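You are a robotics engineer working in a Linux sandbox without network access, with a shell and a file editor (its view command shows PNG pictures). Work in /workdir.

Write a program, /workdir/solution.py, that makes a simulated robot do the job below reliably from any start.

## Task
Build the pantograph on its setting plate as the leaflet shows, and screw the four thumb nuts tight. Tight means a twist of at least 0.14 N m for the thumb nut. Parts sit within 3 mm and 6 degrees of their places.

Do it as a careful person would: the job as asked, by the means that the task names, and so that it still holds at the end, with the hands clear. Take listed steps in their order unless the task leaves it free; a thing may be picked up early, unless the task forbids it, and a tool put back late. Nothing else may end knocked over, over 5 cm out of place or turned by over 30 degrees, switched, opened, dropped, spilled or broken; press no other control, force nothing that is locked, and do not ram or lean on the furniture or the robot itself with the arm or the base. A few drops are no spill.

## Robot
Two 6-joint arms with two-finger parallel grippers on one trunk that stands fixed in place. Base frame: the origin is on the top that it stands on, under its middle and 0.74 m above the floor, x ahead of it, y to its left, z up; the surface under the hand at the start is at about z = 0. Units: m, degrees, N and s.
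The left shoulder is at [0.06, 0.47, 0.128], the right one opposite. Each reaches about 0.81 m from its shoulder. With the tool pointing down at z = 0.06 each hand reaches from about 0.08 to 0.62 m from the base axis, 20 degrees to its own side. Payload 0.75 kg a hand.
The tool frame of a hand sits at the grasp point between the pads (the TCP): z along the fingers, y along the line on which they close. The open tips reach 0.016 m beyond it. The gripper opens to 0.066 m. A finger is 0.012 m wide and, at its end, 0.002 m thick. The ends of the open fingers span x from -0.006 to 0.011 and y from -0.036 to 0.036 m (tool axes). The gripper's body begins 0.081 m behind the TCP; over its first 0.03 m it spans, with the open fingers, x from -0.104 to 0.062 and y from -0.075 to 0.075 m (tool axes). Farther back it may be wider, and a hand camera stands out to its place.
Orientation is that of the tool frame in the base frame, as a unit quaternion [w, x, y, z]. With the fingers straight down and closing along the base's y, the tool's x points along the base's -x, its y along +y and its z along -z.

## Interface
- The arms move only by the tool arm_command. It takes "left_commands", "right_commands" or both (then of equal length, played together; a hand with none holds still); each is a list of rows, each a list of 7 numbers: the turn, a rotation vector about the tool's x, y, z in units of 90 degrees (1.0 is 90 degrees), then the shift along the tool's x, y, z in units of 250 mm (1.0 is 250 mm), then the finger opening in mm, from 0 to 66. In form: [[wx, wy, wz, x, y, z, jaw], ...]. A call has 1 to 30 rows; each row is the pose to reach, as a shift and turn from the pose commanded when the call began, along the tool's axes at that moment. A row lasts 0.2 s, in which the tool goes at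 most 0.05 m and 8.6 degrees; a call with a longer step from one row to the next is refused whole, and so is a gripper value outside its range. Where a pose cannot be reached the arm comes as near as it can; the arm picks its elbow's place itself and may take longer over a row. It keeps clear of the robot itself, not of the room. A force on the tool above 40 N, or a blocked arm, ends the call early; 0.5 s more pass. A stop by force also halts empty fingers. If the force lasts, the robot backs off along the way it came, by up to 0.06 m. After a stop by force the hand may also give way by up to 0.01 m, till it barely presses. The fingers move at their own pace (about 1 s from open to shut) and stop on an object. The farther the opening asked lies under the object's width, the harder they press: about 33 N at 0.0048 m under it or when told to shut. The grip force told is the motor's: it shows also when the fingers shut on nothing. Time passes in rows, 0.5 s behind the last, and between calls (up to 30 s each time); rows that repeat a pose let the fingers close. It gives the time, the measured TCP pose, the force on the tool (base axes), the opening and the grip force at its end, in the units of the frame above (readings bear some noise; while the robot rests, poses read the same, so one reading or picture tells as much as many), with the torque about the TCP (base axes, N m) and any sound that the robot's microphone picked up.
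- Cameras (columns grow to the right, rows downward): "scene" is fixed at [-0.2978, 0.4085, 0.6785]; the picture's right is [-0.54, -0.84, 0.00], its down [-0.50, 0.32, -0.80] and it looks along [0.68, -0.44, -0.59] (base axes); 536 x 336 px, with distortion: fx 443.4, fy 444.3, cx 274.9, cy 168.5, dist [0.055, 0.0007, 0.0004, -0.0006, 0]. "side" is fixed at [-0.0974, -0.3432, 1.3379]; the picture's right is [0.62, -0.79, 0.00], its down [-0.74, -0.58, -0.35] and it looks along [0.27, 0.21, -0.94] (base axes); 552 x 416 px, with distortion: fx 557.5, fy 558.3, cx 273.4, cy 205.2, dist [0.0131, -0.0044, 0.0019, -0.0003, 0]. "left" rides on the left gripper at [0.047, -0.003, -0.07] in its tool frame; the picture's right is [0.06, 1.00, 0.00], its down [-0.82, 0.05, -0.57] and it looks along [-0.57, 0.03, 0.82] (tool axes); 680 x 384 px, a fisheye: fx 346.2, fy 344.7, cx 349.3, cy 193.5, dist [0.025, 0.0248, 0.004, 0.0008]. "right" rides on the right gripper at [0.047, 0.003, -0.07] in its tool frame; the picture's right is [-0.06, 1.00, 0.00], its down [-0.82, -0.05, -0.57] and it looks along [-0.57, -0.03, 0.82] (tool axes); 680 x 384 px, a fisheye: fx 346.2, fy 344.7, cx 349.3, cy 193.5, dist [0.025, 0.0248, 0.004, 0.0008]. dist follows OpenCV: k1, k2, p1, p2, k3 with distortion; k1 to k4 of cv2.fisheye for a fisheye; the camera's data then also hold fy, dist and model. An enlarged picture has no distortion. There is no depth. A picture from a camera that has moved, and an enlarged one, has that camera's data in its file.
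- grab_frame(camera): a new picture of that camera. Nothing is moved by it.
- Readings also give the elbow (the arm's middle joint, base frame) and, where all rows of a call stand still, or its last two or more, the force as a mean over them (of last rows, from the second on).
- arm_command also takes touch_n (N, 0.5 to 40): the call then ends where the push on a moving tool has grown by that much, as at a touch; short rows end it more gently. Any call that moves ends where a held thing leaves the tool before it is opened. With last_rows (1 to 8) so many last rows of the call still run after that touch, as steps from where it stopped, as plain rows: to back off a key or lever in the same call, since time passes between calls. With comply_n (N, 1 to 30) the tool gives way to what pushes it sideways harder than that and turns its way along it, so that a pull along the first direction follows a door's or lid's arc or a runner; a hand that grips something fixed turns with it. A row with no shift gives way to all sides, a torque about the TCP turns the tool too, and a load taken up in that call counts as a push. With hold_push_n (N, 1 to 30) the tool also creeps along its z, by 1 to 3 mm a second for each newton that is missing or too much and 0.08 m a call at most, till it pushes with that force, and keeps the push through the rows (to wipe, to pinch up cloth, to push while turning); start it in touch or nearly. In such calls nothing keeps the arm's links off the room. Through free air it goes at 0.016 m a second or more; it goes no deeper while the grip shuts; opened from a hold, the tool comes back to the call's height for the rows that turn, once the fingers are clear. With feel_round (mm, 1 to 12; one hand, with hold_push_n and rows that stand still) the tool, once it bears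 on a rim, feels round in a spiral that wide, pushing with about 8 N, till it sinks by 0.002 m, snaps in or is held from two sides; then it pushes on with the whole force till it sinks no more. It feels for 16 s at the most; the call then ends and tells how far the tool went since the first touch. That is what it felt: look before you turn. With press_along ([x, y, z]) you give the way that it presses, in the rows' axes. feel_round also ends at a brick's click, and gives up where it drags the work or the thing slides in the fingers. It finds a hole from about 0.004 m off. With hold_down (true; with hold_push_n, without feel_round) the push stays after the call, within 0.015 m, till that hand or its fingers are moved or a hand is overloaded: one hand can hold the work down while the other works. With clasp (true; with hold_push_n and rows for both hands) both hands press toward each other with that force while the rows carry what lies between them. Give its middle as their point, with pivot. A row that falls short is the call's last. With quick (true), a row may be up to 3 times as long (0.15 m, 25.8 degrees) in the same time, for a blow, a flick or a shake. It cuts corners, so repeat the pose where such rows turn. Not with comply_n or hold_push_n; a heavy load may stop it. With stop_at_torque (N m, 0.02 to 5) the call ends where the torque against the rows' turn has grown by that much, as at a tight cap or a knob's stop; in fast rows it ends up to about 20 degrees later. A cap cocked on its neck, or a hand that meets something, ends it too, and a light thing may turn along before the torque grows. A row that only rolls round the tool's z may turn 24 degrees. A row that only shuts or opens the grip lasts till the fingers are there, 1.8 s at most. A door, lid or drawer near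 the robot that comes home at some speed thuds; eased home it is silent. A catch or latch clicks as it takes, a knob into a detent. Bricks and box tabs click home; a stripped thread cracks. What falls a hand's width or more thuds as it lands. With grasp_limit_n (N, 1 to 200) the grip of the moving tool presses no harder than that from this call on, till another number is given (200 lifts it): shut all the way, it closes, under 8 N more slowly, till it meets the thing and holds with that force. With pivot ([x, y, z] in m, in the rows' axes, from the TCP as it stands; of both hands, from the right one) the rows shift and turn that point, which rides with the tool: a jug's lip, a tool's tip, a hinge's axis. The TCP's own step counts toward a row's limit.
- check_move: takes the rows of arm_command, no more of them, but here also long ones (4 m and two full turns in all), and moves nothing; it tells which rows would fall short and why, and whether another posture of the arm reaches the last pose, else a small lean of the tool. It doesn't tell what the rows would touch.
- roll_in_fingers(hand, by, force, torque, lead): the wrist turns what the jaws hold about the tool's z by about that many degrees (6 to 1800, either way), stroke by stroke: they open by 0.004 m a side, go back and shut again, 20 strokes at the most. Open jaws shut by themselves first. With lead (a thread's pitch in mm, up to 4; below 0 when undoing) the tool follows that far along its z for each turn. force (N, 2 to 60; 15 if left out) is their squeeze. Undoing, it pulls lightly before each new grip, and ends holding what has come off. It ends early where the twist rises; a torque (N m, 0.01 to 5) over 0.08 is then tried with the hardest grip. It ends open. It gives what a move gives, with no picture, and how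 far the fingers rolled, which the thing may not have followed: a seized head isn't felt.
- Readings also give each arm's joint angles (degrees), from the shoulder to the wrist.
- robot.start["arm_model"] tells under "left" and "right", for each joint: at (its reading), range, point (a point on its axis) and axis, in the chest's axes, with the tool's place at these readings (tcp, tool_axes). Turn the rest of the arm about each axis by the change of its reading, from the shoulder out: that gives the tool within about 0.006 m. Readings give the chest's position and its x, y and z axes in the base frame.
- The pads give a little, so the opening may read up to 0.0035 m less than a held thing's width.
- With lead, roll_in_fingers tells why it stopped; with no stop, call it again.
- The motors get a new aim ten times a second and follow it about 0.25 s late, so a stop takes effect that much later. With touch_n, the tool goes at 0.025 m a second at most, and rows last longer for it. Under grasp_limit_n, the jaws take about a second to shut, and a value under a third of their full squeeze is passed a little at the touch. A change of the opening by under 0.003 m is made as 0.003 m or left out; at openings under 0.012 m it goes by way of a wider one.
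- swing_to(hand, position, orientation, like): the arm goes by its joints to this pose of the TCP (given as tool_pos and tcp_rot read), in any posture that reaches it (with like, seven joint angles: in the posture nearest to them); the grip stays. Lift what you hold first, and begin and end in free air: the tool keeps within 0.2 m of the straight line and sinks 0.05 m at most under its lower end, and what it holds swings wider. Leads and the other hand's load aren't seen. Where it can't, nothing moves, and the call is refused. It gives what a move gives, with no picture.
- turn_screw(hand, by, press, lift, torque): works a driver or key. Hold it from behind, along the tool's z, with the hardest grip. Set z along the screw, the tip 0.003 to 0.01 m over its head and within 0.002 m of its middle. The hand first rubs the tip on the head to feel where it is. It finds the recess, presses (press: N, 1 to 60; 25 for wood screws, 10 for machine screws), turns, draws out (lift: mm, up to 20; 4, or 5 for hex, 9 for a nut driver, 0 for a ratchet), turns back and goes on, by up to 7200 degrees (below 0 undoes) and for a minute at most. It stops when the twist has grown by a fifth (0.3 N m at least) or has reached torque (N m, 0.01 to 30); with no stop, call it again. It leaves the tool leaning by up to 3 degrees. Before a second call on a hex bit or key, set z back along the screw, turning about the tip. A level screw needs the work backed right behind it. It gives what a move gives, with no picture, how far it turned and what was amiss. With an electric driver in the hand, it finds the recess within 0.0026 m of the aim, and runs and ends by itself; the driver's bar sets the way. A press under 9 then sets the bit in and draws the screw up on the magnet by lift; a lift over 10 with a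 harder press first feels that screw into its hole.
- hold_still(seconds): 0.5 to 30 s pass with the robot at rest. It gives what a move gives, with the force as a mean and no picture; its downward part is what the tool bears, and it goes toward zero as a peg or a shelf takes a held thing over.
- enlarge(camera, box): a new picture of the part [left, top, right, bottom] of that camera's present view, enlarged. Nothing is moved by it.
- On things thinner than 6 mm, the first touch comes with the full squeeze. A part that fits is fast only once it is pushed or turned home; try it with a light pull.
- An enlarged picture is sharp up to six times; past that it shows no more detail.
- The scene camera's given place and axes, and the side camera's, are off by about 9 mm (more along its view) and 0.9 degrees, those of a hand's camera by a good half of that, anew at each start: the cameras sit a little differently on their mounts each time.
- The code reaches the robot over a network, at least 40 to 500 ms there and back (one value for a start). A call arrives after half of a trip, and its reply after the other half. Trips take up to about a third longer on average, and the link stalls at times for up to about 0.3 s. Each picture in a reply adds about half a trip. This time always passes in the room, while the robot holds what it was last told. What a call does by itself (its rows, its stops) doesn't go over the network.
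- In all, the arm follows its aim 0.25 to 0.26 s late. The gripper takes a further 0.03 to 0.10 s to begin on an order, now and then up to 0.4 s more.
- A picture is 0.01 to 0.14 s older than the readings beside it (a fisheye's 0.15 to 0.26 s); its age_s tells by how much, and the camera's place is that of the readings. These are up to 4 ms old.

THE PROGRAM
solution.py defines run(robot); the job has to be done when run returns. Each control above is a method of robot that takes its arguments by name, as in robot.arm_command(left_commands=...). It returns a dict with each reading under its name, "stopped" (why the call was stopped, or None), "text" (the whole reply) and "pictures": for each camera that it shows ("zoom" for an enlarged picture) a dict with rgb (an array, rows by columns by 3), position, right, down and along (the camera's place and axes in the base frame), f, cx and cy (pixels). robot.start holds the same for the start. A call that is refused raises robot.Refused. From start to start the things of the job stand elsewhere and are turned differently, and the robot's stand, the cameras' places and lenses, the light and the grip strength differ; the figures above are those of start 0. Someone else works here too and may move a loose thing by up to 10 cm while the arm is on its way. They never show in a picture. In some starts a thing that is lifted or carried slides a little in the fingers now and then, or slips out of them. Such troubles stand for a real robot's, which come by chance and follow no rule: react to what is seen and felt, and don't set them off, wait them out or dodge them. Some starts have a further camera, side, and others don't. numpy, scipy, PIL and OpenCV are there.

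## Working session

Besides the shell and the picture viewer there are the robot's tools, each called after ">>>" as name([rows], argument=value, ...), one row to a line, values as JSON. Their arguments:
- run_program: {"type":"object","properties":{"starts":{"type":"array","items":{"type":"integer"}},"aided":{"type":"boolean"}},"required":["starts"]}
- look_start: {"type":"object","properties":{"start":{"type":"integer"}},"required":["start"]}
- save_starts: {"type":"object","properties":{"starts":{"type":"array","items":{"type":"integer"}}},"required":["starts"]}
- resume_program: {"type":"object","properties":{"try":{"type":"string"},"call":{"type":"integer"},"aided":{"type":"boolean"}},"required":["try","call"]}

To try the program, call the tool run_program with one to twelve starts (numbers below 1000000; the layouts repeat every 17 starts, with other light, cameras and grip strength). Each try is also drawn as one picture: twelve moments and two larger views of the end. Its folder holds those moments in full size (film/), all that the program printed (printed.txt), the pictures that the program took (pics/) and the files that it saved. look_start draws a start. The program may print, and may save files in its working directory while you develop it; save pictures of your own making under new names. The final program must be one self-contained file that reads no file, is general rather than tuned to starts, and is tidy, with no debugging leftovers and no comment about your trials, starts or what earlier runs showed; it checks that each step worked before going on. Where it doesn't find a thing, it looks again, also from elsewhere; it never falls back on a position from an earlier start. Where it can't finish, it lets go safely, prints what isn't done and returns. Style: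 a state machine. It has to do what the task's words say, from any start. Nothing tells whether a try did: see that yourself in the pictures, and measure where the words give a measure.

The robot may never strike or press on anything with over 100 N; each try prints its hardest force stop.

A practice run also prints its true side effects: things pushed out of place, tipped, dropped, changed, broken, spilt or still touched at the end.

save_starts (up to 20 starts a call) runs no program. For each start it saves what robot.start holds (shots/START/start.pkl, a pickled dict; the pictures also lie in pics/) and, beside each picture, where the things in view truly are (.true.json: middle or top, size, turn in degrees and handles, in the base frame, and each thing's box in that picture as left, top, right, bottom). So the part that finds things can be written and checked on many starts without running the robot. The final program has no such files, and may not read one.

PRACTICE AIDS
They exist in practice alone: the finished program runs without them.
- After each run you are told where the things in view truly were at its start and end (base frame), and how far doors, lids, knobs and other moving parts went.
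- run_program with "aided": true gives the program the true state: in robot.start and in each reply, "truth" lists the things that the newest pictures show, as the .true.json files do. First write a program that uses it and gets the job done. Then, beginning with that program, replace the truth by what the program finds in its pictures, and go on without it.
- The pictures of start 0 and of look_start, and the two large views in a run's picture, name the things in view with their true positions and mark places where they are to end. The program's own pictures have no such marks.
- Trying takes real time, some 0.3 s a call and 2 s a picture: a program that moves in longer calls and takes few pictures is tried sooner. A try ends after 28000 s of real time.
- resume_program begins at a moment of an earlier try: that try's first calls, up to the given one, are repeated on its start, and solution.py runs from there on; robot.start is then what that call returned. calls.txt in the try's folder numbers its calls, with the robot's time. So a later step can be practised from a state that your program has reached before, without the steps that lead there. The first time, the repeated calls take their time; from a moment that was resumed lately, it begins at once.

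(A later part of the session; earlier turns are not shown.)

```bash
cd /workdir; cat src/s00*.py src/s40*.py
```

```text
import cv2
import numpy as np
from scipy.optimize import least_squares
from scipy.spatial.transform import Rotation
# ---------------------------------------------------------------- the arms


class Mishap(Exception):
    """A step did not go as planned."""


class NoWay(Mishap):
    """A move was not begun, for want of room or reach."""


class Chain:
    """Kinematics in degrees: heading, shoulder dip, elbow bend, forearm roll, wrist bend, roll."""

    def __init__(self, model, chest, side):
        shoulder, elbow, wrist = np.array(model["point"])[[1, 3, 5]]
        self.shoulder = shoulder + chest
        self.links = length(np.diff([shoulder, elbow, wrist, model["tcp"]], axis=0))
        self.signs = np.array([-side, 1, 1, -side, 1, -side])
        q = self.joints(pose(np.transpose(model["tool_axes"]), np.add(model["tcp"], chest)))
        self.zeros = np.delete(model["at"], 2) - self.signs * q

    def readings(self, q):
        """The same angles as the robot counts them."""
        return np.insert(self.signs * q + self.zeros, 2, 0)

    def forward(self, q):
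        q = np.moveaxis(q, -1, 0)
        upper, fore, hand = shift(x=self.links)
        return (pose(p=self.shoulder) @ turn("z", q[0]) @ turn("y", q[1]) @ upper
                @ turn("y", q[2]) @ fore @ turn("x", q[3]) @ turn("y", q[4]) @ turn("x", q[5])
                @ hand @ turn("y", 90))

    def joints(self, T, least_bend=0.0):
        """Joint angles for tool poses; a wrist that is out of reach is drawn in on its level."""
        a, b, c = self.links
        wrist = T[..., :3, 3] - c * T[..., :3, 2] - self.shoulder
        longest = a * a + b * b + 2 * a * b * np.cos(np.radians(least_bend))
        h = wrist[..., 2]
        r = np.minimum(length(wrist[..., :2]), np.sqrt(np.maximum(longest - h * h, 0)))
        bend = np.arccos(np.clip((r * r + h * h - a * a - b * b) / (2 * a * b), -1, 1))
        dip = -np.arctan2(h, r) - np.arctan2(b * np.sin(bend), a + b * np.cos(bend))
        q = [heading(wrist), np.degrees(dip), np.degrees(bend)]
        W = inverse(turn("z", q[0]) @ turn("y", q[1] + q[2])) @ T @ turn("y", -90)
        rest = [np.arctan2(W[..., 1, 0], -W[..., 2, 0]), np.arccos(np.clip(W[..., 0, 0], -1, 1)),
                np.arctan2(W[..., 0, 1], W[..., 0, 2])]
        return np.stack(q + list(np.degrees(rest)), -1)


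class Calibration:
    """Where an arm's tool and camera truly are, learnt from sightings of the plate and fingers.

    The unknowns are the joints' offsets, the camera's mount and the robot's place by the plate.
    """

    USUAL_BASE = shift(-0.34, 0, TABLE)
    DOUBT = np.r_[np.full(6, 2.5), spread(0.6, 6), spread((0.05, 0.05, 30), (200, 200, 0.5))]

    def __init__(self, chain, mount):
        self.chain, self.given_mount = chain, mount
        self.x = np.zeros(18)
        self.sightings = {"plate": [], "fingers": []}

    def base(self):
        return twist(self.x[12:]) @ self.USUAL_BASE

    def mount(self):
        return self.given_mount @ twist(self.x[6:12])

    def tool(self, q):
        return self.base() @ self.chain.forward(q + self.x[:6])

    def joints(self, T, least_bend=0.0):
        return self.chain.joints(inverse(self.base()) @ T, least_bend) - self.x[:6]

    def add(self, kind, q, view, fit):
        camera = inverse(fit.T) @ view.pose
        information = adjoint(camera).T @ (fit.information + np.eye(6)) @ adjoint(camera)
        covariance = np.linalg.inv(information) + np.diag(spread(0.08, 0.2) ** 2)
        self.sightings[kind].append((q, camera, np.linalg.cholesky(np.linalg.inv(covariance)).T))
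        stacks = {kind: [np.array(column) for column in zip(*rows)]
                  for kind, rows in self.sightings.items() if rows}

        def misfit(x):
            self.x = x
            terms = [x / self.DOUBT]
            for kind, (q, camera, weight) in stacks.items():
                expected = self.tool(q) @ self.mount() if kind == "plate" else self.mount()
                terms.append((weight @ untwist(inverse(camera) @ expected)[..., None]).ravel())
            return np.concatenate(terms)

        self.x = least_squares(misfit, self.x, x_scale=self.DOUBT, loss="soft_l1", f_scale=2,
                               ftol=1e-4, max_nfev=40).x


class Arm:
    """One arm. Poses are true ones in the plate's frame; only the aim is in the robot's terms."""

    LEAST_BEND, WIDEST = 10.0, 0.0655
    RUN_UP = np.array([0.6, 2.2, 3.0, -1.6, -4.0, 1.0])  # enough to cross each joint's friction
    LIMITS = np.array([(-150, 150), (-170, -12), (11, 160), (-120, 120), (14, 121), (-168, 168)])

    def __init__(self, robot, name):
        self.robot, self.name, self.side = robot, name, 1 if name == "left" else -1
        start = robot.start
        self.chain = Chain(start["arm_model"][name], start["chest position"], self.side)
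        self.take(start)
        self.jaw = min(self.width, self.WIDEST)
        self.picture = picture = start["pictures"][name]
        U, _, Vt = np.linalg.svd(np.array([picture[k] for k in ("right", "down", "along")]).T)
        mount = inverse(self.chain.forward(self.q)) @ pose(U @ Vt, picture["position"])
        self.calibration = Calibration(self.chain, mount)
        self.tint = 0.0
        self.guess_aim()

    @property
    def tool(self):
        return self.calibration.tool(self.q)

    @property
    def shoulder(self):
        return apply(self.calibration.base(), self.chain.shoulder)

    def take(self, reply):
        w, x, y, z = reply[self.name + "_tcp_rot"]
        R = Rotation.from_quat([x, y, z, w]).as_matrix()
        self.q = self.chain.joints(pose(R, reply[self.name + "_tool_pos"]))
        self.width = reply[self.name + "_grip_width"]
        self.twist = -R[:, 2] @ reply[self.name + "_torque"]
        return reply

    def strain(self, T):
        """A cost for holding tool poses that grows toward the joints' limits; inf beyond them."""
        q = self.calibration.joints(T)
        spare = np.minimum(q - self.LIMITS[:, 0], self.LIMITS[:, 1] - q) / [10, 5, 16, 50, 12, 30]
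        spare = np.concatenate([spare, self.elbow_gap(q)[..., None] / 0.02 - 0.6], -1)
        cost = (np.clip(1 - spare, 0, 1) ** 2).sum(-1) + 0.2 * (q[..., 5] / 168) ** 2
        return np.where(spare.min(-1) < 0, np.inf, cost)

    def elbow_gap(self, q):
        """How far the back of the elbow is from the wall."""
        q = q + self.calibration.x[:6]
        upper = (self.calibration.base() @ pose(p=self.chain.shoulder)
                 @ turn("z", q[..., 0]) @ turn("y", q[..., 1]))
        return apply(upper, [(0.32, -0.045, 0.088), (0.32, 0.045, 0.088)])[..., 1].min(-1) - WALL

    def joints_for(self, T):
        """Joint angles for a tool pose, or for the nearest one that the arm can take."""
        q = self.calibration.joints(T, self.LEAST_BEND)
        return np.clip(q, self.LIMITS[:, 0] - 2, self.LIMITS[:, 1] + 2)

    def lag(self, q):
        """How far the aim must lead each joint: for its sag, and either way for its friction."""
        load = 3.5 + 10 * length(apply(self.chain.forward(q), [0, 0, -0.2])[:2] - self.chain.shoulder[:2])
        return (np.array([0.03, 0.1 - 0.146 * load, -0.42, 0, 0, 0]),
                np.array([0.08, 0.22 + 0.05 * load, 0.3, 0.15, 0.15, 0.15]))

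    def guess_aim(self):
        self.aim = self.chain.forward(self.q + self.lag(self.q)[0])

    def play(self, aims, **options):
        """Send the aim through these poses, in as many rows and calls as that takes."""
        steps = [self.aim]
        for aim in aims:
            far, turned = distance(steps[-1], aim)
            count = int(max(far / 0.04, turned / 7)) + 1
            steps.extend(blend(steps[-1], aim, np.arange(1, count + 1) / count))
        for first in range(1, len(steps), 16):
            part = np.array(steps[first:first + 16])
            x = untwist(inverse(self.aim) @ part)
            rows = np.c_[x[:, :3] / (np.pi / 2), x[:, 3:] / 0.25, np.full(len(x), self.jaw / MM)]
            self.arrive(self.robot.arm_command(**{self.name + "_commands": rows.tolist()}, **options), part[-1])

    def arrive(self, reply, aim):
        self.take(reply)
        self.aim = aim
        if reply["stopped"]:
            self.guess_aim()
            raise Mishap(f"the {self.name} arm stopped: {reply['stopped']}")

    def follow(self, path):
        """Lead the joints along a path of angles."""
        sag, band = self.lag(self.q)
        way = np.clip((self.chain.joints(self.aim) - self.q - sag) / band, -1, 1)
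        aims = []
        for before, q in zip([self.q, *path], path):
            way = np.clip(way + (q - before) / 0.3, -1, 1)
            sag, band = self.lag(q)
            aims.append(self.chain.forward(q + sag + way * band))
        self.play(aims + aims[-1:])
        if np.abs(self.chain.joints(self.aim)[:3] - self.q[:3] - sag[:3]).max() > 1.8:
            self.guess_aim()

    def joint_path(self, start, end):
        far = distance(self.chain.forward(start), self.chain.forward(end))[0]
        count = int(max(far / 0.03, np.abs(end - start).max() / 5.5)) + 1
        return start + (end - start) * np.arange(1, count + 1)[:, None] / count

    def swing(self, T):
        self.follow(self.joint_path(self.q, self.joints_for(T)))

    def slide(self, T, step=0.015):
        """Go straight to a nearby pose."""
        count = int(distance(self.tool, T)[0] / step) + 1
        poses = blend(self.tool, T, np.arange(1, count + 1) / count)
        self.follow(self.joints_for(poses))

    def aim_joints(self, q):
        """Aim the joints at these very angles, which rows of tool poses would only come near."""
        aim = self.chain.forward(q)
        x, y, z, w = Rotation.from_matrix(aim[:3, :3]).as_quat()
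        try:
            reply = self.robot.swing_to(hand=self.name, position=aim[:3, 3].tolist(), orientation=[w, x, y, z],
                                        like=self.chain.readings(q).tolist())
        except self.robot.Refused:
            return self.play([aim])
        self.arrive(reply, aim)

    def settle(self, T, tolerance):
        """Land on a nearby pose, each joint from the same side every time, till the tool is there."""
        goal = self.joints_for(T)
        sag, band = self.lag(goal)
        aim = goal + sag + np.sign(self.RUN_UP) * band
        for _ in range(5):
            self.aim_joints(aim - self.RUN_UP)
            self.aim_joints(aim)
            if length((T - self.tool)[:2, 3]) < tolerance:
                break
            aim = aim + 0.6 * (goal - self.q)
            tolerance *= 1.2

    def sink(self, T, up=UP):
        """Come straight down to T, or till the tool bears on something; gives how far short that is."""
        def height():
            return (self.tool - T)[:3, 3] @ up

        def joints_at(level):
            return self.joints_for(pose(p=level * up) @ T)

        level = height()
        lead = np.where([0, 1, 1, 0, 1, 0], self.chain.joints(self.aim), self.q) - joints_at(level)
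        while height() > 0.7 * MM and height() - level < 4.5 * MM:
            level -= np.clip(height(), 1.5 * MM, 3.5 * MM)
            self.aim_joints(joints_at(level) + lead)
        return height()

    def holds(self, kind):
        return -4.5 * MM < self.width - kind.width < 2.5 * MM

    def set_jaw(self, opening, force=200):
        self.jaw = opening
        self.play([self.aim] * 2, grasp_limit_n=force)

    def roll(self, degrees, step, torque):
        """Roll the wrist on; gives whether the torque against it grew by so much, which ends the roll."""
        angles = np.arange(step, degrees + step / 2, step)
        rows = [[0, 0, angle / 90, 0, 0, 0, self.jaw / MM] for angle in angles.tolist()]
        reply = self.robot.arm_command(**{self.name + "_commands": rows}, stop_at_torque=torque)
        met = "torque" in (reply["stopped"] or "")
        self.arrive({**reply, "stopped": None} if met else reply, self.aim @ turn("z", angles[-1]))
        return met

    def look(self, points=None):
        """A picture from the hand, enlarged to show these points if any are given."""
        camera = self.tool @ self.calibration.mount()
        if points is None:
            picture = self.robot.grab_frame(camera=self.name)["pictures"][self.name]
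        else:
            lens = View(self.picture, camera)
            uv = lens.project(points)
            low, high = uv.min(0), uv.max(0)
            half = np.clip((high - low).max() / 2, 57, lens.size[1] / 2)
            middle = np.clip((low + high) / 2, half, lens.size - half)
            box = [int(value) for value in np.r_[middle - half, middle + half]]
            picture = self.robot.enlarge(camera=self.name, box=box)["pictures"]["zoom"]
        view = View(picture, camera)
        view.q, view.opening, view.tint = self.q, self.width, self.tint
        return self.update(view)

    def sees(self, tools, points):
        """Which points the camera would show past the open fingers from these tool poses."""
        lens = View(self.picture, self.calibration.mount())
        for side in (-1, 1):
            lens.hide(finger_outline(self.WIDEST, side), 0.04)
        return lens.shows(lens.project(apply(inverse(tools), points)), 15)

    def update(self, view):
        """Give a picture its pose and the mask of the fingers by the present calibration."""
        tool = self.calibration.tool(view.q)
        view.pose = tool @ self.calibration.mount()
        view.hidden[:] = 0
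        margin = 0.006 if self.calibration.sightings["fingers"] else 0.06
        for side in (-1, 1):
            view.hide(apply(tool, finger_outline(view.opening, side)), margin)
        return view
```

```bash
cd /workdir; cat src/s10*.py src/s30*.py src/s35*.py src/s38*.py src/s60*.py src/s65*.py
```

```text
# ---------------------------------------------------------------- geometry
# Poses are 4 x 4 matrices; most helpers also take stacks of them.

MM = 0.001
UP = np.array([0.0, 0.0, 1.0])


def pose(R=np.eye(3), p=(0, 0, 0)):
    R, p = np.asarray(R, float), np.asarray(p, float)
    T = np.zeros(np.broadcast_shapes(R.shape[:-2], p.shape[:-1]) + (4, 4))
    T[..., :3, :3], T[..., :3, 3], T[..., 3, 3] = R, p, 1
    return T


def shift(x=0.0, y=0.0, z=0.0):
    return pose(p=np.stack(np.broadcast_arrays(x, y, z), -1))


def inverse(T):
    R = np.swapaxes(T[..., :3, :3], -1, -2)
    return pose(R, -(R @ T[..., :3, 3:])[..., 0])


def apply(T, points):
    points = np.asarray(points, float)
    origin = T[..., :3, 3] if points.ndim == 1 else T[..., None, :3, 3]
    return points @ np.swapaxes(T[..., :3, :3], -1, -2) + origin


def rotation(vector):
    vector = np.asarray(vector, float)
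    return Rotation.from_rotvec(vector.reshape(-1, 3)).as_matrix().reshape(vector.shape + (3,))


def rotvec(R):
    return Rotation.from_matrix(R.reshape(-1, 3, 3)).as_rotvec().reshape(R.shape[:-1])


def turn(axis, degrees):
    """Pose that turns about the x, y or z axis."""
    return pose(rotation(np.radians(degrees)[..., None] * np.eye(3)["xyz".index(axis)]))


def twist(x):
    """Pose from a rotation vector and a shift."""
    return pose(rotation(x[..., :3]), x[..., 3:])


def untwist(T):
    return np.concatenate([rotvec(T[..., :3, :3]), T[..., :3, 3]], -1)


def adjoint(T):
    """Carries small twists from the frame T into the frame that T is given in."""
    R = T[:3, :3]
    return np.block([[R, np.zeros((3, 3))], [np.cross(T[:3, 3], R.T).T, R]])


def spread(degrees, millimetres):
    """Six standard deviations of a twist."""
    return np.r_[np.radians(degrees) * np.ones(3), np.array(millimetres) * MM * np.ones(3)]


def length(v):
    return np.linalg.norm(v, axis=-1)


def unit(v):
    return v / np.maximum(length(v), 1e-12)[..., None]


def angle_between(a, b):
    return np.degrees(np.arccos(np.clip((unit(a) * unit(b)).sum(-1), -1, 1)))


def heading(v):
    return np.degrees(np.arctan2(v[..., 1], v[..., 0]))


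def wrap(degrees, period=360.0):
    return (degrees + period / 2) % period - period / 2


def turn_onto(a, b):
    """The least rotation that takes direction a to direction b."""
    axis = np.cross(unit(a), unit(b) + [1e-9, 2e-9, 0])
    return rotation(unit(axis) * np.radians(angle_between(a, b))[..., None])


def raised(T, dz):
    return shift(z=dz) @ T


def blend(A, B, shares):
    """The poses that lie these shares of the way from A to B."""
    return A @ twist(np.asarray(shares)[..., None] * untwist(inverse(A) @ B))


def distance(A, B):
    """Shift (m) and turn (degrees) between two poses."""
    x = untwist(inverse(A) @ B)
    return length(x[..., 3:]), np.degrees(length(x[..., :3]))


def hand_down(point, yaw, pitch=0.0, sway=0.0):
    """Tool pose, fingers down; at yaw 0 the camera looks along x, and pitch turns it downward."""
    return pose(p=point) @ turn("z", yaw) @ turn("x", sway) @ turn("y", 180 + np.asarray(pitch))
# ---------------------------------------------------------------- the kit, in millimetres
# All places are given in the plate's frame: origin in the middle of its top, x away from the
# robot, y to the left.

TABLE, BOARD, RAILS = -21 * MM, -12 * MM, 10 * MM
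WALL = -0.65
NUT_SEAT, PITCH = 24 * MM, 0.8 * MM
JOINTS = {"pivot": (-83.85, 150), "A": (0, 75), "B": (83.85, 0), "C": (0, -75),
          "D": (-83.85, 0), "pencil": (-83.85, -150)}
POCKETS = "ABCD"
SIDES = np.array([(1, 0, 0), (-1, 0, 0), (0, 1, 0), (0, -1, 0)])


def fittings_shape():
    """The pivot and the rails that carry the bars."""
    shape = Shape(5 * MM)
    for x in (-41.2, 41.2):
        shape.box((x - 3.5, 215, -12), (x + 3.5, 396, 10), None, None)
    shape.cylinder(*JOINTS["pivot"], 0, 10, 12, YELLOWER, None)
    shape.cylinder(*JOINTS["pivot"], 10, 21, 3.5, None)
    return shape


def setting_shape():
    """What stands fast: the fittings, the plate with its pockets and drawing, and the board."""
    shape = fittings_shape()
    shape.box((-110, -175, -10), (110, 175, 0), LIGHTER)
    shape.box((-149.4, -409.4, -21), (149.4, 409.4, -12), None, None)
    for out in SIDES:
        along = np.cross(UP, out)
        for name in POCKETS:
            middle = np.r_[JOINTS[name], 0] + 11.5 * out
            shape.mark_line(middle - 10.4 * along, middle + 10.4 * along, -out, DARKER, 3 * MM)
        a, b = ((out + k * along + UP) * (150, 410, -12.6) for k in (-1, 1))
        shape.mark_line(a, b, -out, BLUER, 9 * MM)
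    for ends in (("pivot", "A"), "AB", "BC", ("C", "pencil"), "AD", "DC"):
        a, b = (np.r_[JOINTS[name], 0.0] for name in ends)
        along = unit(b - a)
        shape.mark_line(a + 24 * along, b - 24 * along, np.cross(UP, along), STROKE, 2 * MM)
    return shape


def post_shape():
    shape = Shape(1.5 * MM)
    shape.box((-10.9, -10.9, 1.2), (10.9, 10.9, 16), BLACKER)
    shape.box((-9.5, -9.5, 0), (9.5, 9.5, 1.2), None, None)
    shape.cylinder(0, 0, 16, 29.4, 3.5, ANY, None)
    shape.cylinder(0, 0, 29.4, 37.2, 2.4, ANY, None)
    shape.mark_circle(0, 0, 38.3, 1.5, ANY)
    return shape


def nut_shape():
    shape = Shape(1.5 * MM)
    shape.cylinder(0, 0, 3.0, 11.2, 12.2, YELLOWER, None)
    shape.cylinder(0, 0, 0, 3.0, 6.9, ANY)
    for z, facing in ((11.2, 1), (0, -1)):
        shape.mark_circle(0, 0, z, 2.9, ANY, facing, count=32)
    return shape


def bar_shape(half, holes, pencil=None):
    shape = Shape(3 * MM)
    shape.box((-half, -9, 0), (half, 9, 7), None, None)
    for z, facing in ((7, 1), (0, -1)):
        for out in SIDES:
            a, b = ((out + k * np.cross(UP, out) + UP) * (half, 9, z) for k in (-1, 1))
            shape.mark_line(a, b, -out, ANY, facing=facing)
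        for x in holes:
            shape.mark_circle(x, 0, z, 4.05, ANY, facing)
    for x in np.arange(holes[0], half - 12, 14.0625):
        if np.abs(x - np.array(holes)).min() > 1:
            shape.mark_line((x, -4, 7), (x, 4, 7), (1, 0, 0), STROKE)
    if pencil:
        shape.cylinder(pencil, 0, 7, 14.5, 6.35, YELLOWER, None)
        shape.cylinder(pencil, 0, 14.5, 40, 3.5, REDDER, None)
        shape.cylinder(pencil, 0, -15.5, 0, 2, None)
    return shape


FITTINGS, SETTING = fittings_shape(), setting_shape()
# A finger as the hand camera sees it, in the tool frame, with y counted from its pad outward.
FINGER = np.array([(-28.4, 7.2, -60), (-12.2, 2.84, -14), (-1.65, -0.13, 16), (8.25, -0.13, 16),
                   (8.25, 1.88, 16), (14.4, 14.8, -14), (18.7, 23.8, -35), (20.5, 60, -35),
                   (-40, 60, -60)])


def finger_outline(opening, side):
    return (FINGER * MM + [0, opening / 2, 0]) * [1, side, 1]


def fingers_shape(opening):
    shape = Shape(1.5 * MM)
    for side in (-1, 1):
        corners = finger_outline(opening, side) / MM
        for i, j, inside in ((1, 2, (0.3, side, 0)), (2, 3, (0, side, 0)), (4, 5, (-1, -0.3 * side, 0))):
            a, b = corners[i], corners[j]
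            shape.mark_line(0.95 * a + 0.05 * b, 0.05 * a + 0.95 * b, inside, DARKER,
                            length(b - a) / 20 * MM, facing=-1)
    return shape


def hand_points(opening):
    """Points on the fingers, the gripper's body and its camera, in the tool frame."""
    points = []
    for back in (0, 6, 12, 20, 30, 42, 55, 75):
        thick = min(2 + 0.43 * back, 24) if back < 50 else 38
        for x in np.linspace(min(-1.7 - 0.35 * back, -6), 8.3 + 0.2 * back, 3):
            points += [(x, side * (opening / MM / 2 + y), 16 - back) for side in (-1, 1) for y in (0, thick)]
    for z in (-81, -115):
        points += [(x, y, z) for x in (-40, 0, 30) for y in (-75, -40, 0, 40, 75)]
        points += [(x, y, z) for x in (-104, -75, 62) for y in (-40, 0, 40)]
    points += [(x, y, z) for x in (-40, 40) for y in (-50, 50) for z in (-170, -230)]
    points += [(x, y, z) for x, z in ((35, -64), (66, -68)) for y in (-22, 22)]
    return np.array(points) * MM
def grasp_pose(x, z, yaw, lean, rise):
    """Tool pose in a part's frame with the ends of the pads at (x, 0, z); higher if it leans."""
    z += rise * abs(np.sin(np.radians(2 * lean)))
    return hand_down((x * MM, 0, z * MM), yaw, lean) @ shift(z=-11 * MM)


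class Kind:
    """A sort of part: its shape, the turns that leave it alike, how it rests and how it is held."""

    def __init__(self, name, shape, middle, width, likes, rests, grips):
        self.name, self.shape = name, shape
        self.middle, self.width = np.array([0, 0, middle * MM]), width * MM
        self.likes, self.rests = turn("z", np.array(likes, float)), np.array(rests)
        self.opening = self.width + 12 * MM
        self.grasps = np.array([grasp for grasp, _ in grips])
        self.grasp_costs = np.array([cost for _, cost in grips])
        self.points = shape.hull()
        self.radius = length(self.points - self.middle).max()
        self.is_bar = self.radius > 0.05


LEANS = (0, 5, -5, 10, -10, 20, -20, 30, -30, 40, -40, 50, -50, 60, -60, 75, -75, 90, -90)
POST = Kind("post", post_shape(), 10, 22, (0, 90, 180, 270),
            [np.eye(4), shift(-0.01, 0, 0.011) @ turn("y", 90)],
            [(grasp_pose(0, 13, 0, lean, 2.5), abs(lean) / 60) for lean in LEANS])
NUT = Kind("nut", nut_shape(), 6.7, 24, np.arange(0, 360, 15),
           [np.eye(4), shift(-0.007, 0, 0.0122) @ turn("y", 90)],
           [(grasp_pose(0, 7.2, 0, lean, 4), abs(lean) / 60) for lean in LEANS]
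           + [(grasp_pose(0, 4, 0, lean, -4), 1) for lean in (130, -130, 140, -140, 180)])


def bar_kind(name, half, holes, pencil, places, rest):
    holds = [(4, lean, abs(lean) / 30) for lean in (0, 5, -5, 10, -10, 18, -18, 26, -26)]
    holds += [(6.2, lean, 0.5 + abs(lean) / 30) for lean in (0, 8, -8)]
    grips = [(grasp_pose(x, z, yaw, lean, 4), cost + more + 0.3 * (x * np.cos(np.radians(yaw)) > 0))
             for x, cost in places for yaw in (0, 180) for z, lean, more in holds]
    kind = Kind(name, bar_shape(half, holes, pencil), 3.5, 18, (0,) if pencil else (0, 180), [rest], grips)
    kind.holes = holes
    return kind


LONG_BAR = bar_kind("long bar", 123.3, (-112.5, 0, 112.5), None, [(26, 0)], np.eye(4))
SHORT_BAR = bar_kind("short bar", 67.1, (-56.25, 56.25), None, [(0, 0), (22, 0.5)], np.eye(4))
PENCIL_BAR = bar_kind("pencil bar", 123.3, (-112.5, 0), 112.5, [(26, 0), (-26, 0.6), (58, 0.8)],
                      shift(z=8.1 * MM) @ turn("y", -3.76))
BARS = (LONG_BAR, SHORT_BAR, PENCIL_BAR)
# ---------------------------------------------------------------- free space

def robot_shape():
    """The robot's pole and the feet of its arms, in the base frame."""
    shape = Shape(1.0)
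    shape.cylinder(0, 0, 0, 800, 60, None)
    for y in (-470, 470):
        shape.cylinder(60, y, 0, 25, 112, None)
        shape.cylinder(60, y, 0, 170, 65, None)
    return shape


def leaflet_slab():
    """The leaning leaflet with its foot, in a frame that leans with it."""
    shape = Shape(1.0)
    shape.box((-12, -220, -30), (80, 220, 300), None)
    return shape


def gaps(points, obstacles, enough=0.06, floor=TABLE):
    """How far each point is from the table, the wall and the (shape, pose) obstacles."""
    flat = points.reshape(-1, 3)
    gap = np.minimum((flat[:, 1:] - [WALL, floor]).min(-1), enough)
    for shape, T in obstacles:
        local = apply(inverse(T), flat)
        near = ((local > shape.low - enough) & (local < shape.high + enough)).all(-1)
        if near.any():
            gap[near] = np.minimum(gap[near], shape.gap(local[near]))
    return gap.reshape(points.shape[:-1])


def travel(arm, T, obstacles, load=np.zeros((0, 3))):
    """Take the tool up, across by its joints and down to T, on a low way that clears everything."""
    hand = hand_points(max(arm.width, arm.jaw))
    points = np.vstack([hand, load])
    margin = np.r_[np.clip(0.02 - 0.15 * hand[:, 2], 0.018, 0.03), np.full(len(load), 0.016)]
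    end = arm.joints_for(T)
    ends = np.array([arm.tool, arm.calibration.tool(end)])
    spare = (gaps(apply(ends, points), obstacles) - margin).min(-1)
    ways = [[end]]
    for level in (0.075, 0.105, 0.15):
        up, over = (arm.joints_for(raised(P, max(level - P[2, 3], 0))) for P in (arm.tool, T))
        ways += [[up, end], [over, end], [up, over, end]]
        ways += [[up, (up + over) / 2 + draw * np.array([0, -1, 1.2, 0, -0.2, 0]), over, end]
                 for draw in (4, 10, 22)]
    for way in ways:
        path = np.vstack([np.vstack([arm.joint_path(a, b), b]) for a, b in zip([arm.q, *way], way)])[:-1]
        tools = arm.calibration.tool(path)
        away = length(tools[:, None, :3, 3] - ends[:, :3, 3])
        needed = np.minimum((spare + 0.3 * away).min(-1) - 0.006, 0)
        clear = (gaps(apply(tools, points), obstacles) - margin).min(-1) > needed
        if clear.all() and arm.elbow_gap(path[1:]).min(initial=1) > 0.006:
            return arm.follow(path)
    raise NoWay(f"no free way for the {arm.name} arm")


def viewpoints(arm, points, far, obstacles):
    """Tool poses from which the hand camera sees points ahead of the fingers, with their costs."""
    yaw, pitch = (a.ravel() for a in np.meshgrid(np.arange(-180, 180, 20), (-30, -15, 0, 15, 30)))
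    T = hand_down(np.zeros(3), yaw, pitch)
    mount = arm.calibration.mount()
    T[:, :3, 3] = points.mean(0) - apply(T, mount[:3, 3] + far * np.array([-0.29, 0, 0.957]))
    cost = arm.strain(T) + (pitch / 40) ** 2 + length(arm.calibration.joints(T) - arm.q) / 200
    free = np.isfinite(cost) & (gaps(apply(T, hand_points(arm.WIDEST)), obstacles).min(-1) > 0.02)
    T, cost = T[free], cost[free]
    seen = arm.sees(T, points)
    for shape, place in obstacles[1:]:
        back = inverse(place)
        for row, eye in zip(seen, apply(back @ T, mount[:3, 3])):
            row &= ~shape.covers(apply(back, points), eye, 0)
    return T, cost + 4 * (1 - seen.mean(-1))
# ---------------------------------------------------------------- what lies where

class Part:
    """A part at its last known pose; job names its place once it sits there."""

    def __init__(self, kind, T):
        self.kind, self.T = kind, T
        self.job, self.failures = None, 0

    @property
    def middle(self):
        return apply(self.T, self.kind.middle)

    @property
    def points(self):
        return apply(self.T, self.kind.points)


class Scene:
    """All that the pictures have shown so far."""

    def __init__(self):
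        self.fixtures = [(SETTING, np.eye(4))]
        self.parts, self.phantoms = [], []

    def loose(self, kind):
        return [part for part in self.parts if part.kind is kind and not part.job]

    def obstacles(self, but=None):
        return self.fixtures + [(part.kind.shape, part.T) for part in self.parts if part is not but]

    def occluders(self, but=None):
        """(shape, pose, margin) of what may hide some edges of a part."""
        near = [part for part in self.parts if part is not but
                and (not but or length(part.middle - but.middle) < 0.07 + part.kind.radius + but.kind.radius)]
        return [(SETTING, np.eye(4), -0.5 * MM)] + [(part.kind.shape, part.T, 0.3 * MM) for part in near]

    def in_view(self, view, points):
        """Which points a picture shows from well above, with nothing known before them."""
        eye = view.pose[:3, 3]
        seen = view.shows(view.project(points), 15) & (angle_between(eye - points, UP) < 46)
        for shape, T in self.fixtures[1:]:
            seen &= ~shape.covers(apply(inverse(T), points), apply(inverse(T), eye), 0)
        return seen

    def take_in(self, view):
        """Add the posts and nuts that a wide picture shows, and forget those that are gone."""
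        known = [(FITTINGS, np.eye(4))] + self.fixtures[1:]
        known += [(part.kind.shape, part.T) for part in self.parts if part.job or part.kind.is_bar]
        for kind in (POST, NUT):
            places = notice(view, kind, known)
            for part in self.loose(kind):
                if (not lies_near(part.middle, places, 0.014) and self.in_view(view, part.points).all()
                        and recognise(view, kind, part.middle, 1)[0][0] < LIKENESS):
                    self.parts.remove(part)
            for place in places:
                if lies_near(place, [part.middle for part in self.loose(kind)] + self.phantoms, 0.014):
                    continue
                score, T = recognise(view, kind, place, 1)[0]
                found = Part(kind, T)
                taken = [part.middle for part in self.parts if not part.kind.is_bar]
                if score > LIKENESS and not lies_near(found.middle, taken, 0.014):
                    self.parts.append(found)

    def take_in_bars(self, views):
        """Add the loose bars that wide pictures show, in place of those known there before."""
        seated = [part for part in self.parts if part.job and part.kind.is_bar]
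        for kind, T in find_bars(views, [(part.kind.shape, part.T, 0.3 * MM) for part in seated]):
            same = [part for part in self.parts if part.kind.is_bar and overlap(kind, T, part.kind, part.T)]
            if not any(part.job for part in same):
                self.parts = [part for part in self.parts if part not in same] + [Part(kind, T)]


LIKENESS = 2.5


def lies_near(point, places, reach):
    return any(length((place - point)[:2]) < reach for place in places)
```

```bash
cd /workdir; cat src/s70*.py src/s75*.py
```

```text
# ---------------------------------------------------------------- planning

class Job:
    """A part's place in the pantograph; depth is how far above it the part is still free."""

    def __init__(self, name, kind, joints, z, depth):
        self.name, self.kind, self.depth = name, kind, depth * MM
        ends = np.array([JOINTS[joint] for joint in joints]) * MM
        self.seat = shift(*ends.mean(0), z * MM) @ turn("z", heading(ends[-1] - ends[0]))
        self.part, self.done = None, False
        self.screwed, self.tight = 0.0, False


def leaflet_jobs():
    """The steps of the leaflet in their order."""
    return ([Job(f"post {name}", POST, name, -6, 6) for name in "BACD"]
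            + [Job("long bar", LONG_BAR, ("pivot", "B"), 10, 22.5),
               Job("short bar D-C", SHORT_BAR, "DC", 10, 22.5),
               Job("short bar A-D", SHORT_BAR, "AD", 17, 15.5),
               Job("pencil bar", PENCIL_BAR, ("B", "pencil"), 17, 15.5)]
            + [Job(f"nut {name}", NUT, name, 28.75, 3.5) for name in "CBDA"])


class Leg:
    """One carry: by which arm, with the tool where on the part, and to what pose of the part."""

    def __init__(self, arm, like, grasp, goal, final):
        self.arm, self.like, self.grasp, self.goal, self.final = arm, like, grasp, goal, final


def hold_cost(arm, tools, opening, obstacles):
    """What it costs an arm to stand at tool poses with its fingers round a part; inf if it can't."""
    cost = np.full(tools.shape[:-2], np.inf)
    able = (tools[..., 2, 2] < -0.55) & (np.abs(tools[..., 2, 1]) < 0.6)
    cost[able] = (arm.strain(tools[able]) + (tools[able][:, 2, 1] / 0.4) ** 2
                  + 0.3 * np.minimum(arm.strain(raised(tools[able], 0.04)), 3))
    able = np.isfinite(cost)
    hand = hand_points(opening)
    back = 0.016 - hand[:, 2]
    spare = gaps(apply(tools[able], hand), obstacles, 0.03) - np.minimum(0.1 * back, 0.012)
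    tight = np.clip(1 - spare[:, back > 0].min(-1) / (6 * MM), 0, 1)
    cost[able] += np.where(spare.min(-1) > 0.3 * MM, 3 * tight ** 2, np.inf)
    return cost


def grasp_costs(arms, kind, T, obstacles, likes):
    """Costs of holding a part at T, by [like, arm, grasp]."""
    tools = (T @ likes)[:, None] @ kind.grasps
    return np.stack([hold_cost(arm, tools, kind.opening, obstacles) + kind.grasp_costs for arm in arms], 1)


def seat_costs(arms, job, obstacles):
    return grasp_costs(arms, job.kind, job.seat, obstacles, job.kind.likes)


def resting_places(kind, obstacles):
    """Poses in which a part can be set down on level, free ground beside the plate."""
    x, y = (a.ravel() for a in np.meshgrid(np.arange(-0.27, 0.1, 0.02), np.arange(-0.4, 0.41, 0.02)))
    spots = np.stack([x, y, ground(np.stack([x, y], -1))], -1)
    spots = spots[spots[:, 2] < 0]
    spots = spots[np.argsort(length(spots - (-0.18, 0, TABLE)))]
    things = [(FITTINGS, np.eye(4))] + obstacles[1:]
    places = []
    for index, rest in enumerate(kind.rests[:1 if kind is POST else None]):
        for yaw in np.arange(0, 360 if index else 360 / len(kind.likes), 15 if kind.is_bar else 30):
            T = pose(p=spots) @ turn("z", yaw) @ rest
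            points = apply(T, kind.points)
            rim = points[:, :, None] + (15 if index else 6) * MM * SIDES
            free = (ground(rim) == spots[:, None, None, 2]).all((1, 2))
            free &= gaps(points, things, 0.04, floor=-1).min(-1) > 0.035
            for _ in range(4 if kind.is_bar else 12):
                if free.any():
                    places.append(T[free.argmax()])
                    free &= length(spots - spots[free.argmax()]) > 0.065
    return places


def plan(arms, part, job, obstacles):
    """The first leg of the cheapest way for a part to its place, with new grips on the way."""
    kind, regrip = part.kind, 3.0
    first = grasp_costs(arms, kind, part.T, obstacles, kind.likes)
    goals, costs = [job.seat], [seat_costs(arms, job, obstacles).min(0)]
    if (first.min(0) + costs[0]).min() > regrip + 1:
        places = resting_places(kind, obstacles)
        goals += places
        costs += [grasp_costs(arms, kind, T, obstacles, kind.likes[::len(kind.likes) // 8 or 1]).min(0)
                  for T in places]
    costs = np.array(costs)
    legs = (costs[:, None] + costs).min((-1, -2)) + regrip
    to_go = np.r_[0, np.full(len(goals) - 1, np.inf)]
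    for _ in range(3):
        to_go = np.minimum(to_go, (legs + to_go).min(-1))
    total = first.min(0) + costs + to_go[:, None, None]
    if not np.isfinite(total.min()):
        raise Mishap(f"no way to take the {kind.name} to its place")
    goal, arm, grasp = np.unravel_index(total.argmin(), total.shape)
    return Leg(arms[arm], kind.likes[first[:, arm, grasp].argmin()], kind.grasps[grasp], goals[goal], goal == 0)
# ---------------------------------------------------------------- looking and handling

def ball(middle, radius):
    return middle + radius * np.vstack([np.eye(3), -np.eye(3)])


def way_out(tool):
    """The steepest way up in the plane of the pads."""
    return unit(UP - tool[:3, 1] * tool[2, 1])


def backed_off(tool, far):
    return pose(p=far * way_out(tool)) @ tool


def park(arm, scene):
    rest = arm.chain.joints(hand_down((0.30, arm.side * 0.50, 0.25), 0))
    if np.abs(rest - arm.q).max() > 5:
        arm.jaw = arm.WIDEST
        travel(arm, arm.calibration.tool(rest), scene.obstacles())


def look_from(arm, scene, points, far, earlier=()):
    """Bring the camera to see these points, if it can from another side than earlier pictures."""
    tools, cost = viewpoints(arm, points, far, scene.obstacles())
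    sight = (tools @ arm.calibration.mount())[:, :3, 3] - points.mean(0)
    for view in earlier:
        cost += np.maximum(35 - angle_between(sight, view.pose[:3, 3] - points.mean(0)), 0) / 8
    arm.jaw = arm.WIDEST
    for index in np.argsort(cost)[:6]:
        try:
            return travel(arm, tools[index], scene.obstacles())
        except NoWay:
            continue
    raise NoWay(f"the {arm.name} camera cannot get a view")


def picture_of(arm, part):
    """A wide picture of a bar, or an enlarged one of a small part."""
    return arm.look(None if part.kind.is_bar else ball(part.middle, part.kind.radius + 0.008))


def refit(views, part, scene, frame, sigmas):
    """Fit a part that can only have moved a little, in the axes of a frame, from its known pose."""
    shape, others = part.kind.shape, scene.occluders(part)
    prior = (part.T, inverse(part.T) @ frame, sigmas)
    starts = [part.T, best_pose(views[0], shape, scatter(part.T, frame, sigmas, 1500), 8, others)]
    fits = [fit_shape(views, shape, T, (10, 8, 6, 4, 3, 3), others, prior) for T in starts]
    return max(fits, key=lambda fit: fit.merit)


def sight_plate(view, scene):
    """Where a wide picture shows the plate: it may have slid, and the arm may be a little off."""
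    others, sigmas = scene.occluders()[1:], spread((0.15, 0.15, 0.6), (2.5, 2.5, 0.6))
    fit = fit_shape([view], SETTING, np.eye(4), (16, 12, 8, 6, 4, 3, 2, 2), others, (np.eye(4), np.eye(4), sigmas))
    if fit.support < 0.5:
        raise Mishap("the plate is not where it was")
    return fit.T


# ---------------------------------------------------------------- turning nuts

STROKE_ANGLE = 308
TIGHT = 0.27  # N m as read: well over the 0.14 that is asked, since the wrist's friction is in it


def turning_pose(arm, nut):
    """Tool pose at the start of a stroke: tips just over the bar, no more lean than the reach needs."""
    point = np.r_[nut.middle[:2], NUT_SEAT + 8.5 * MM]
    tools = (hand_down(point, heading(point - arm.shoulder), -np.arange(0, 12, 0.5))
             @ shift(z=-11 * MM) @ turn("z", -STROKE_ANGLE / 2))
    bent = arm.calibration.joints(tools)[:, 2] > 19
    return tools[bent.argmax() if bent.any() else -1]


def grip_nut(arm, force):
    arm.set_jaw(0, force)
    if not arm.holds(NUT):
        raise Mishap("the fingers did not close on the nut")


def release_nut(arm, stance):
    arm.aim_joints(np.r_[stance[:5], arm.q[5]])
    arm.set_jaw(NUT.opening)


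def draw_tight(arm, stance):
    """Turn a gripped nut in small steps; gives whether it came tight before it began to slip."""
    place, angle = arm.tool[:2, 3], arm.q[5]
    while angle < STROKE_ANGLE / 2 and length(arm.tool[:2, 3] - place) < 2.5 * MM and arm.holds(NUT):
        angle += np.clip((TIGHT - arm.twist) / 0.02, 2.5, 12)
        arm.aim_joints(np.r_[stance[:5], angle])
        if arm.twist > TIGHT:
            return True
    return False
```

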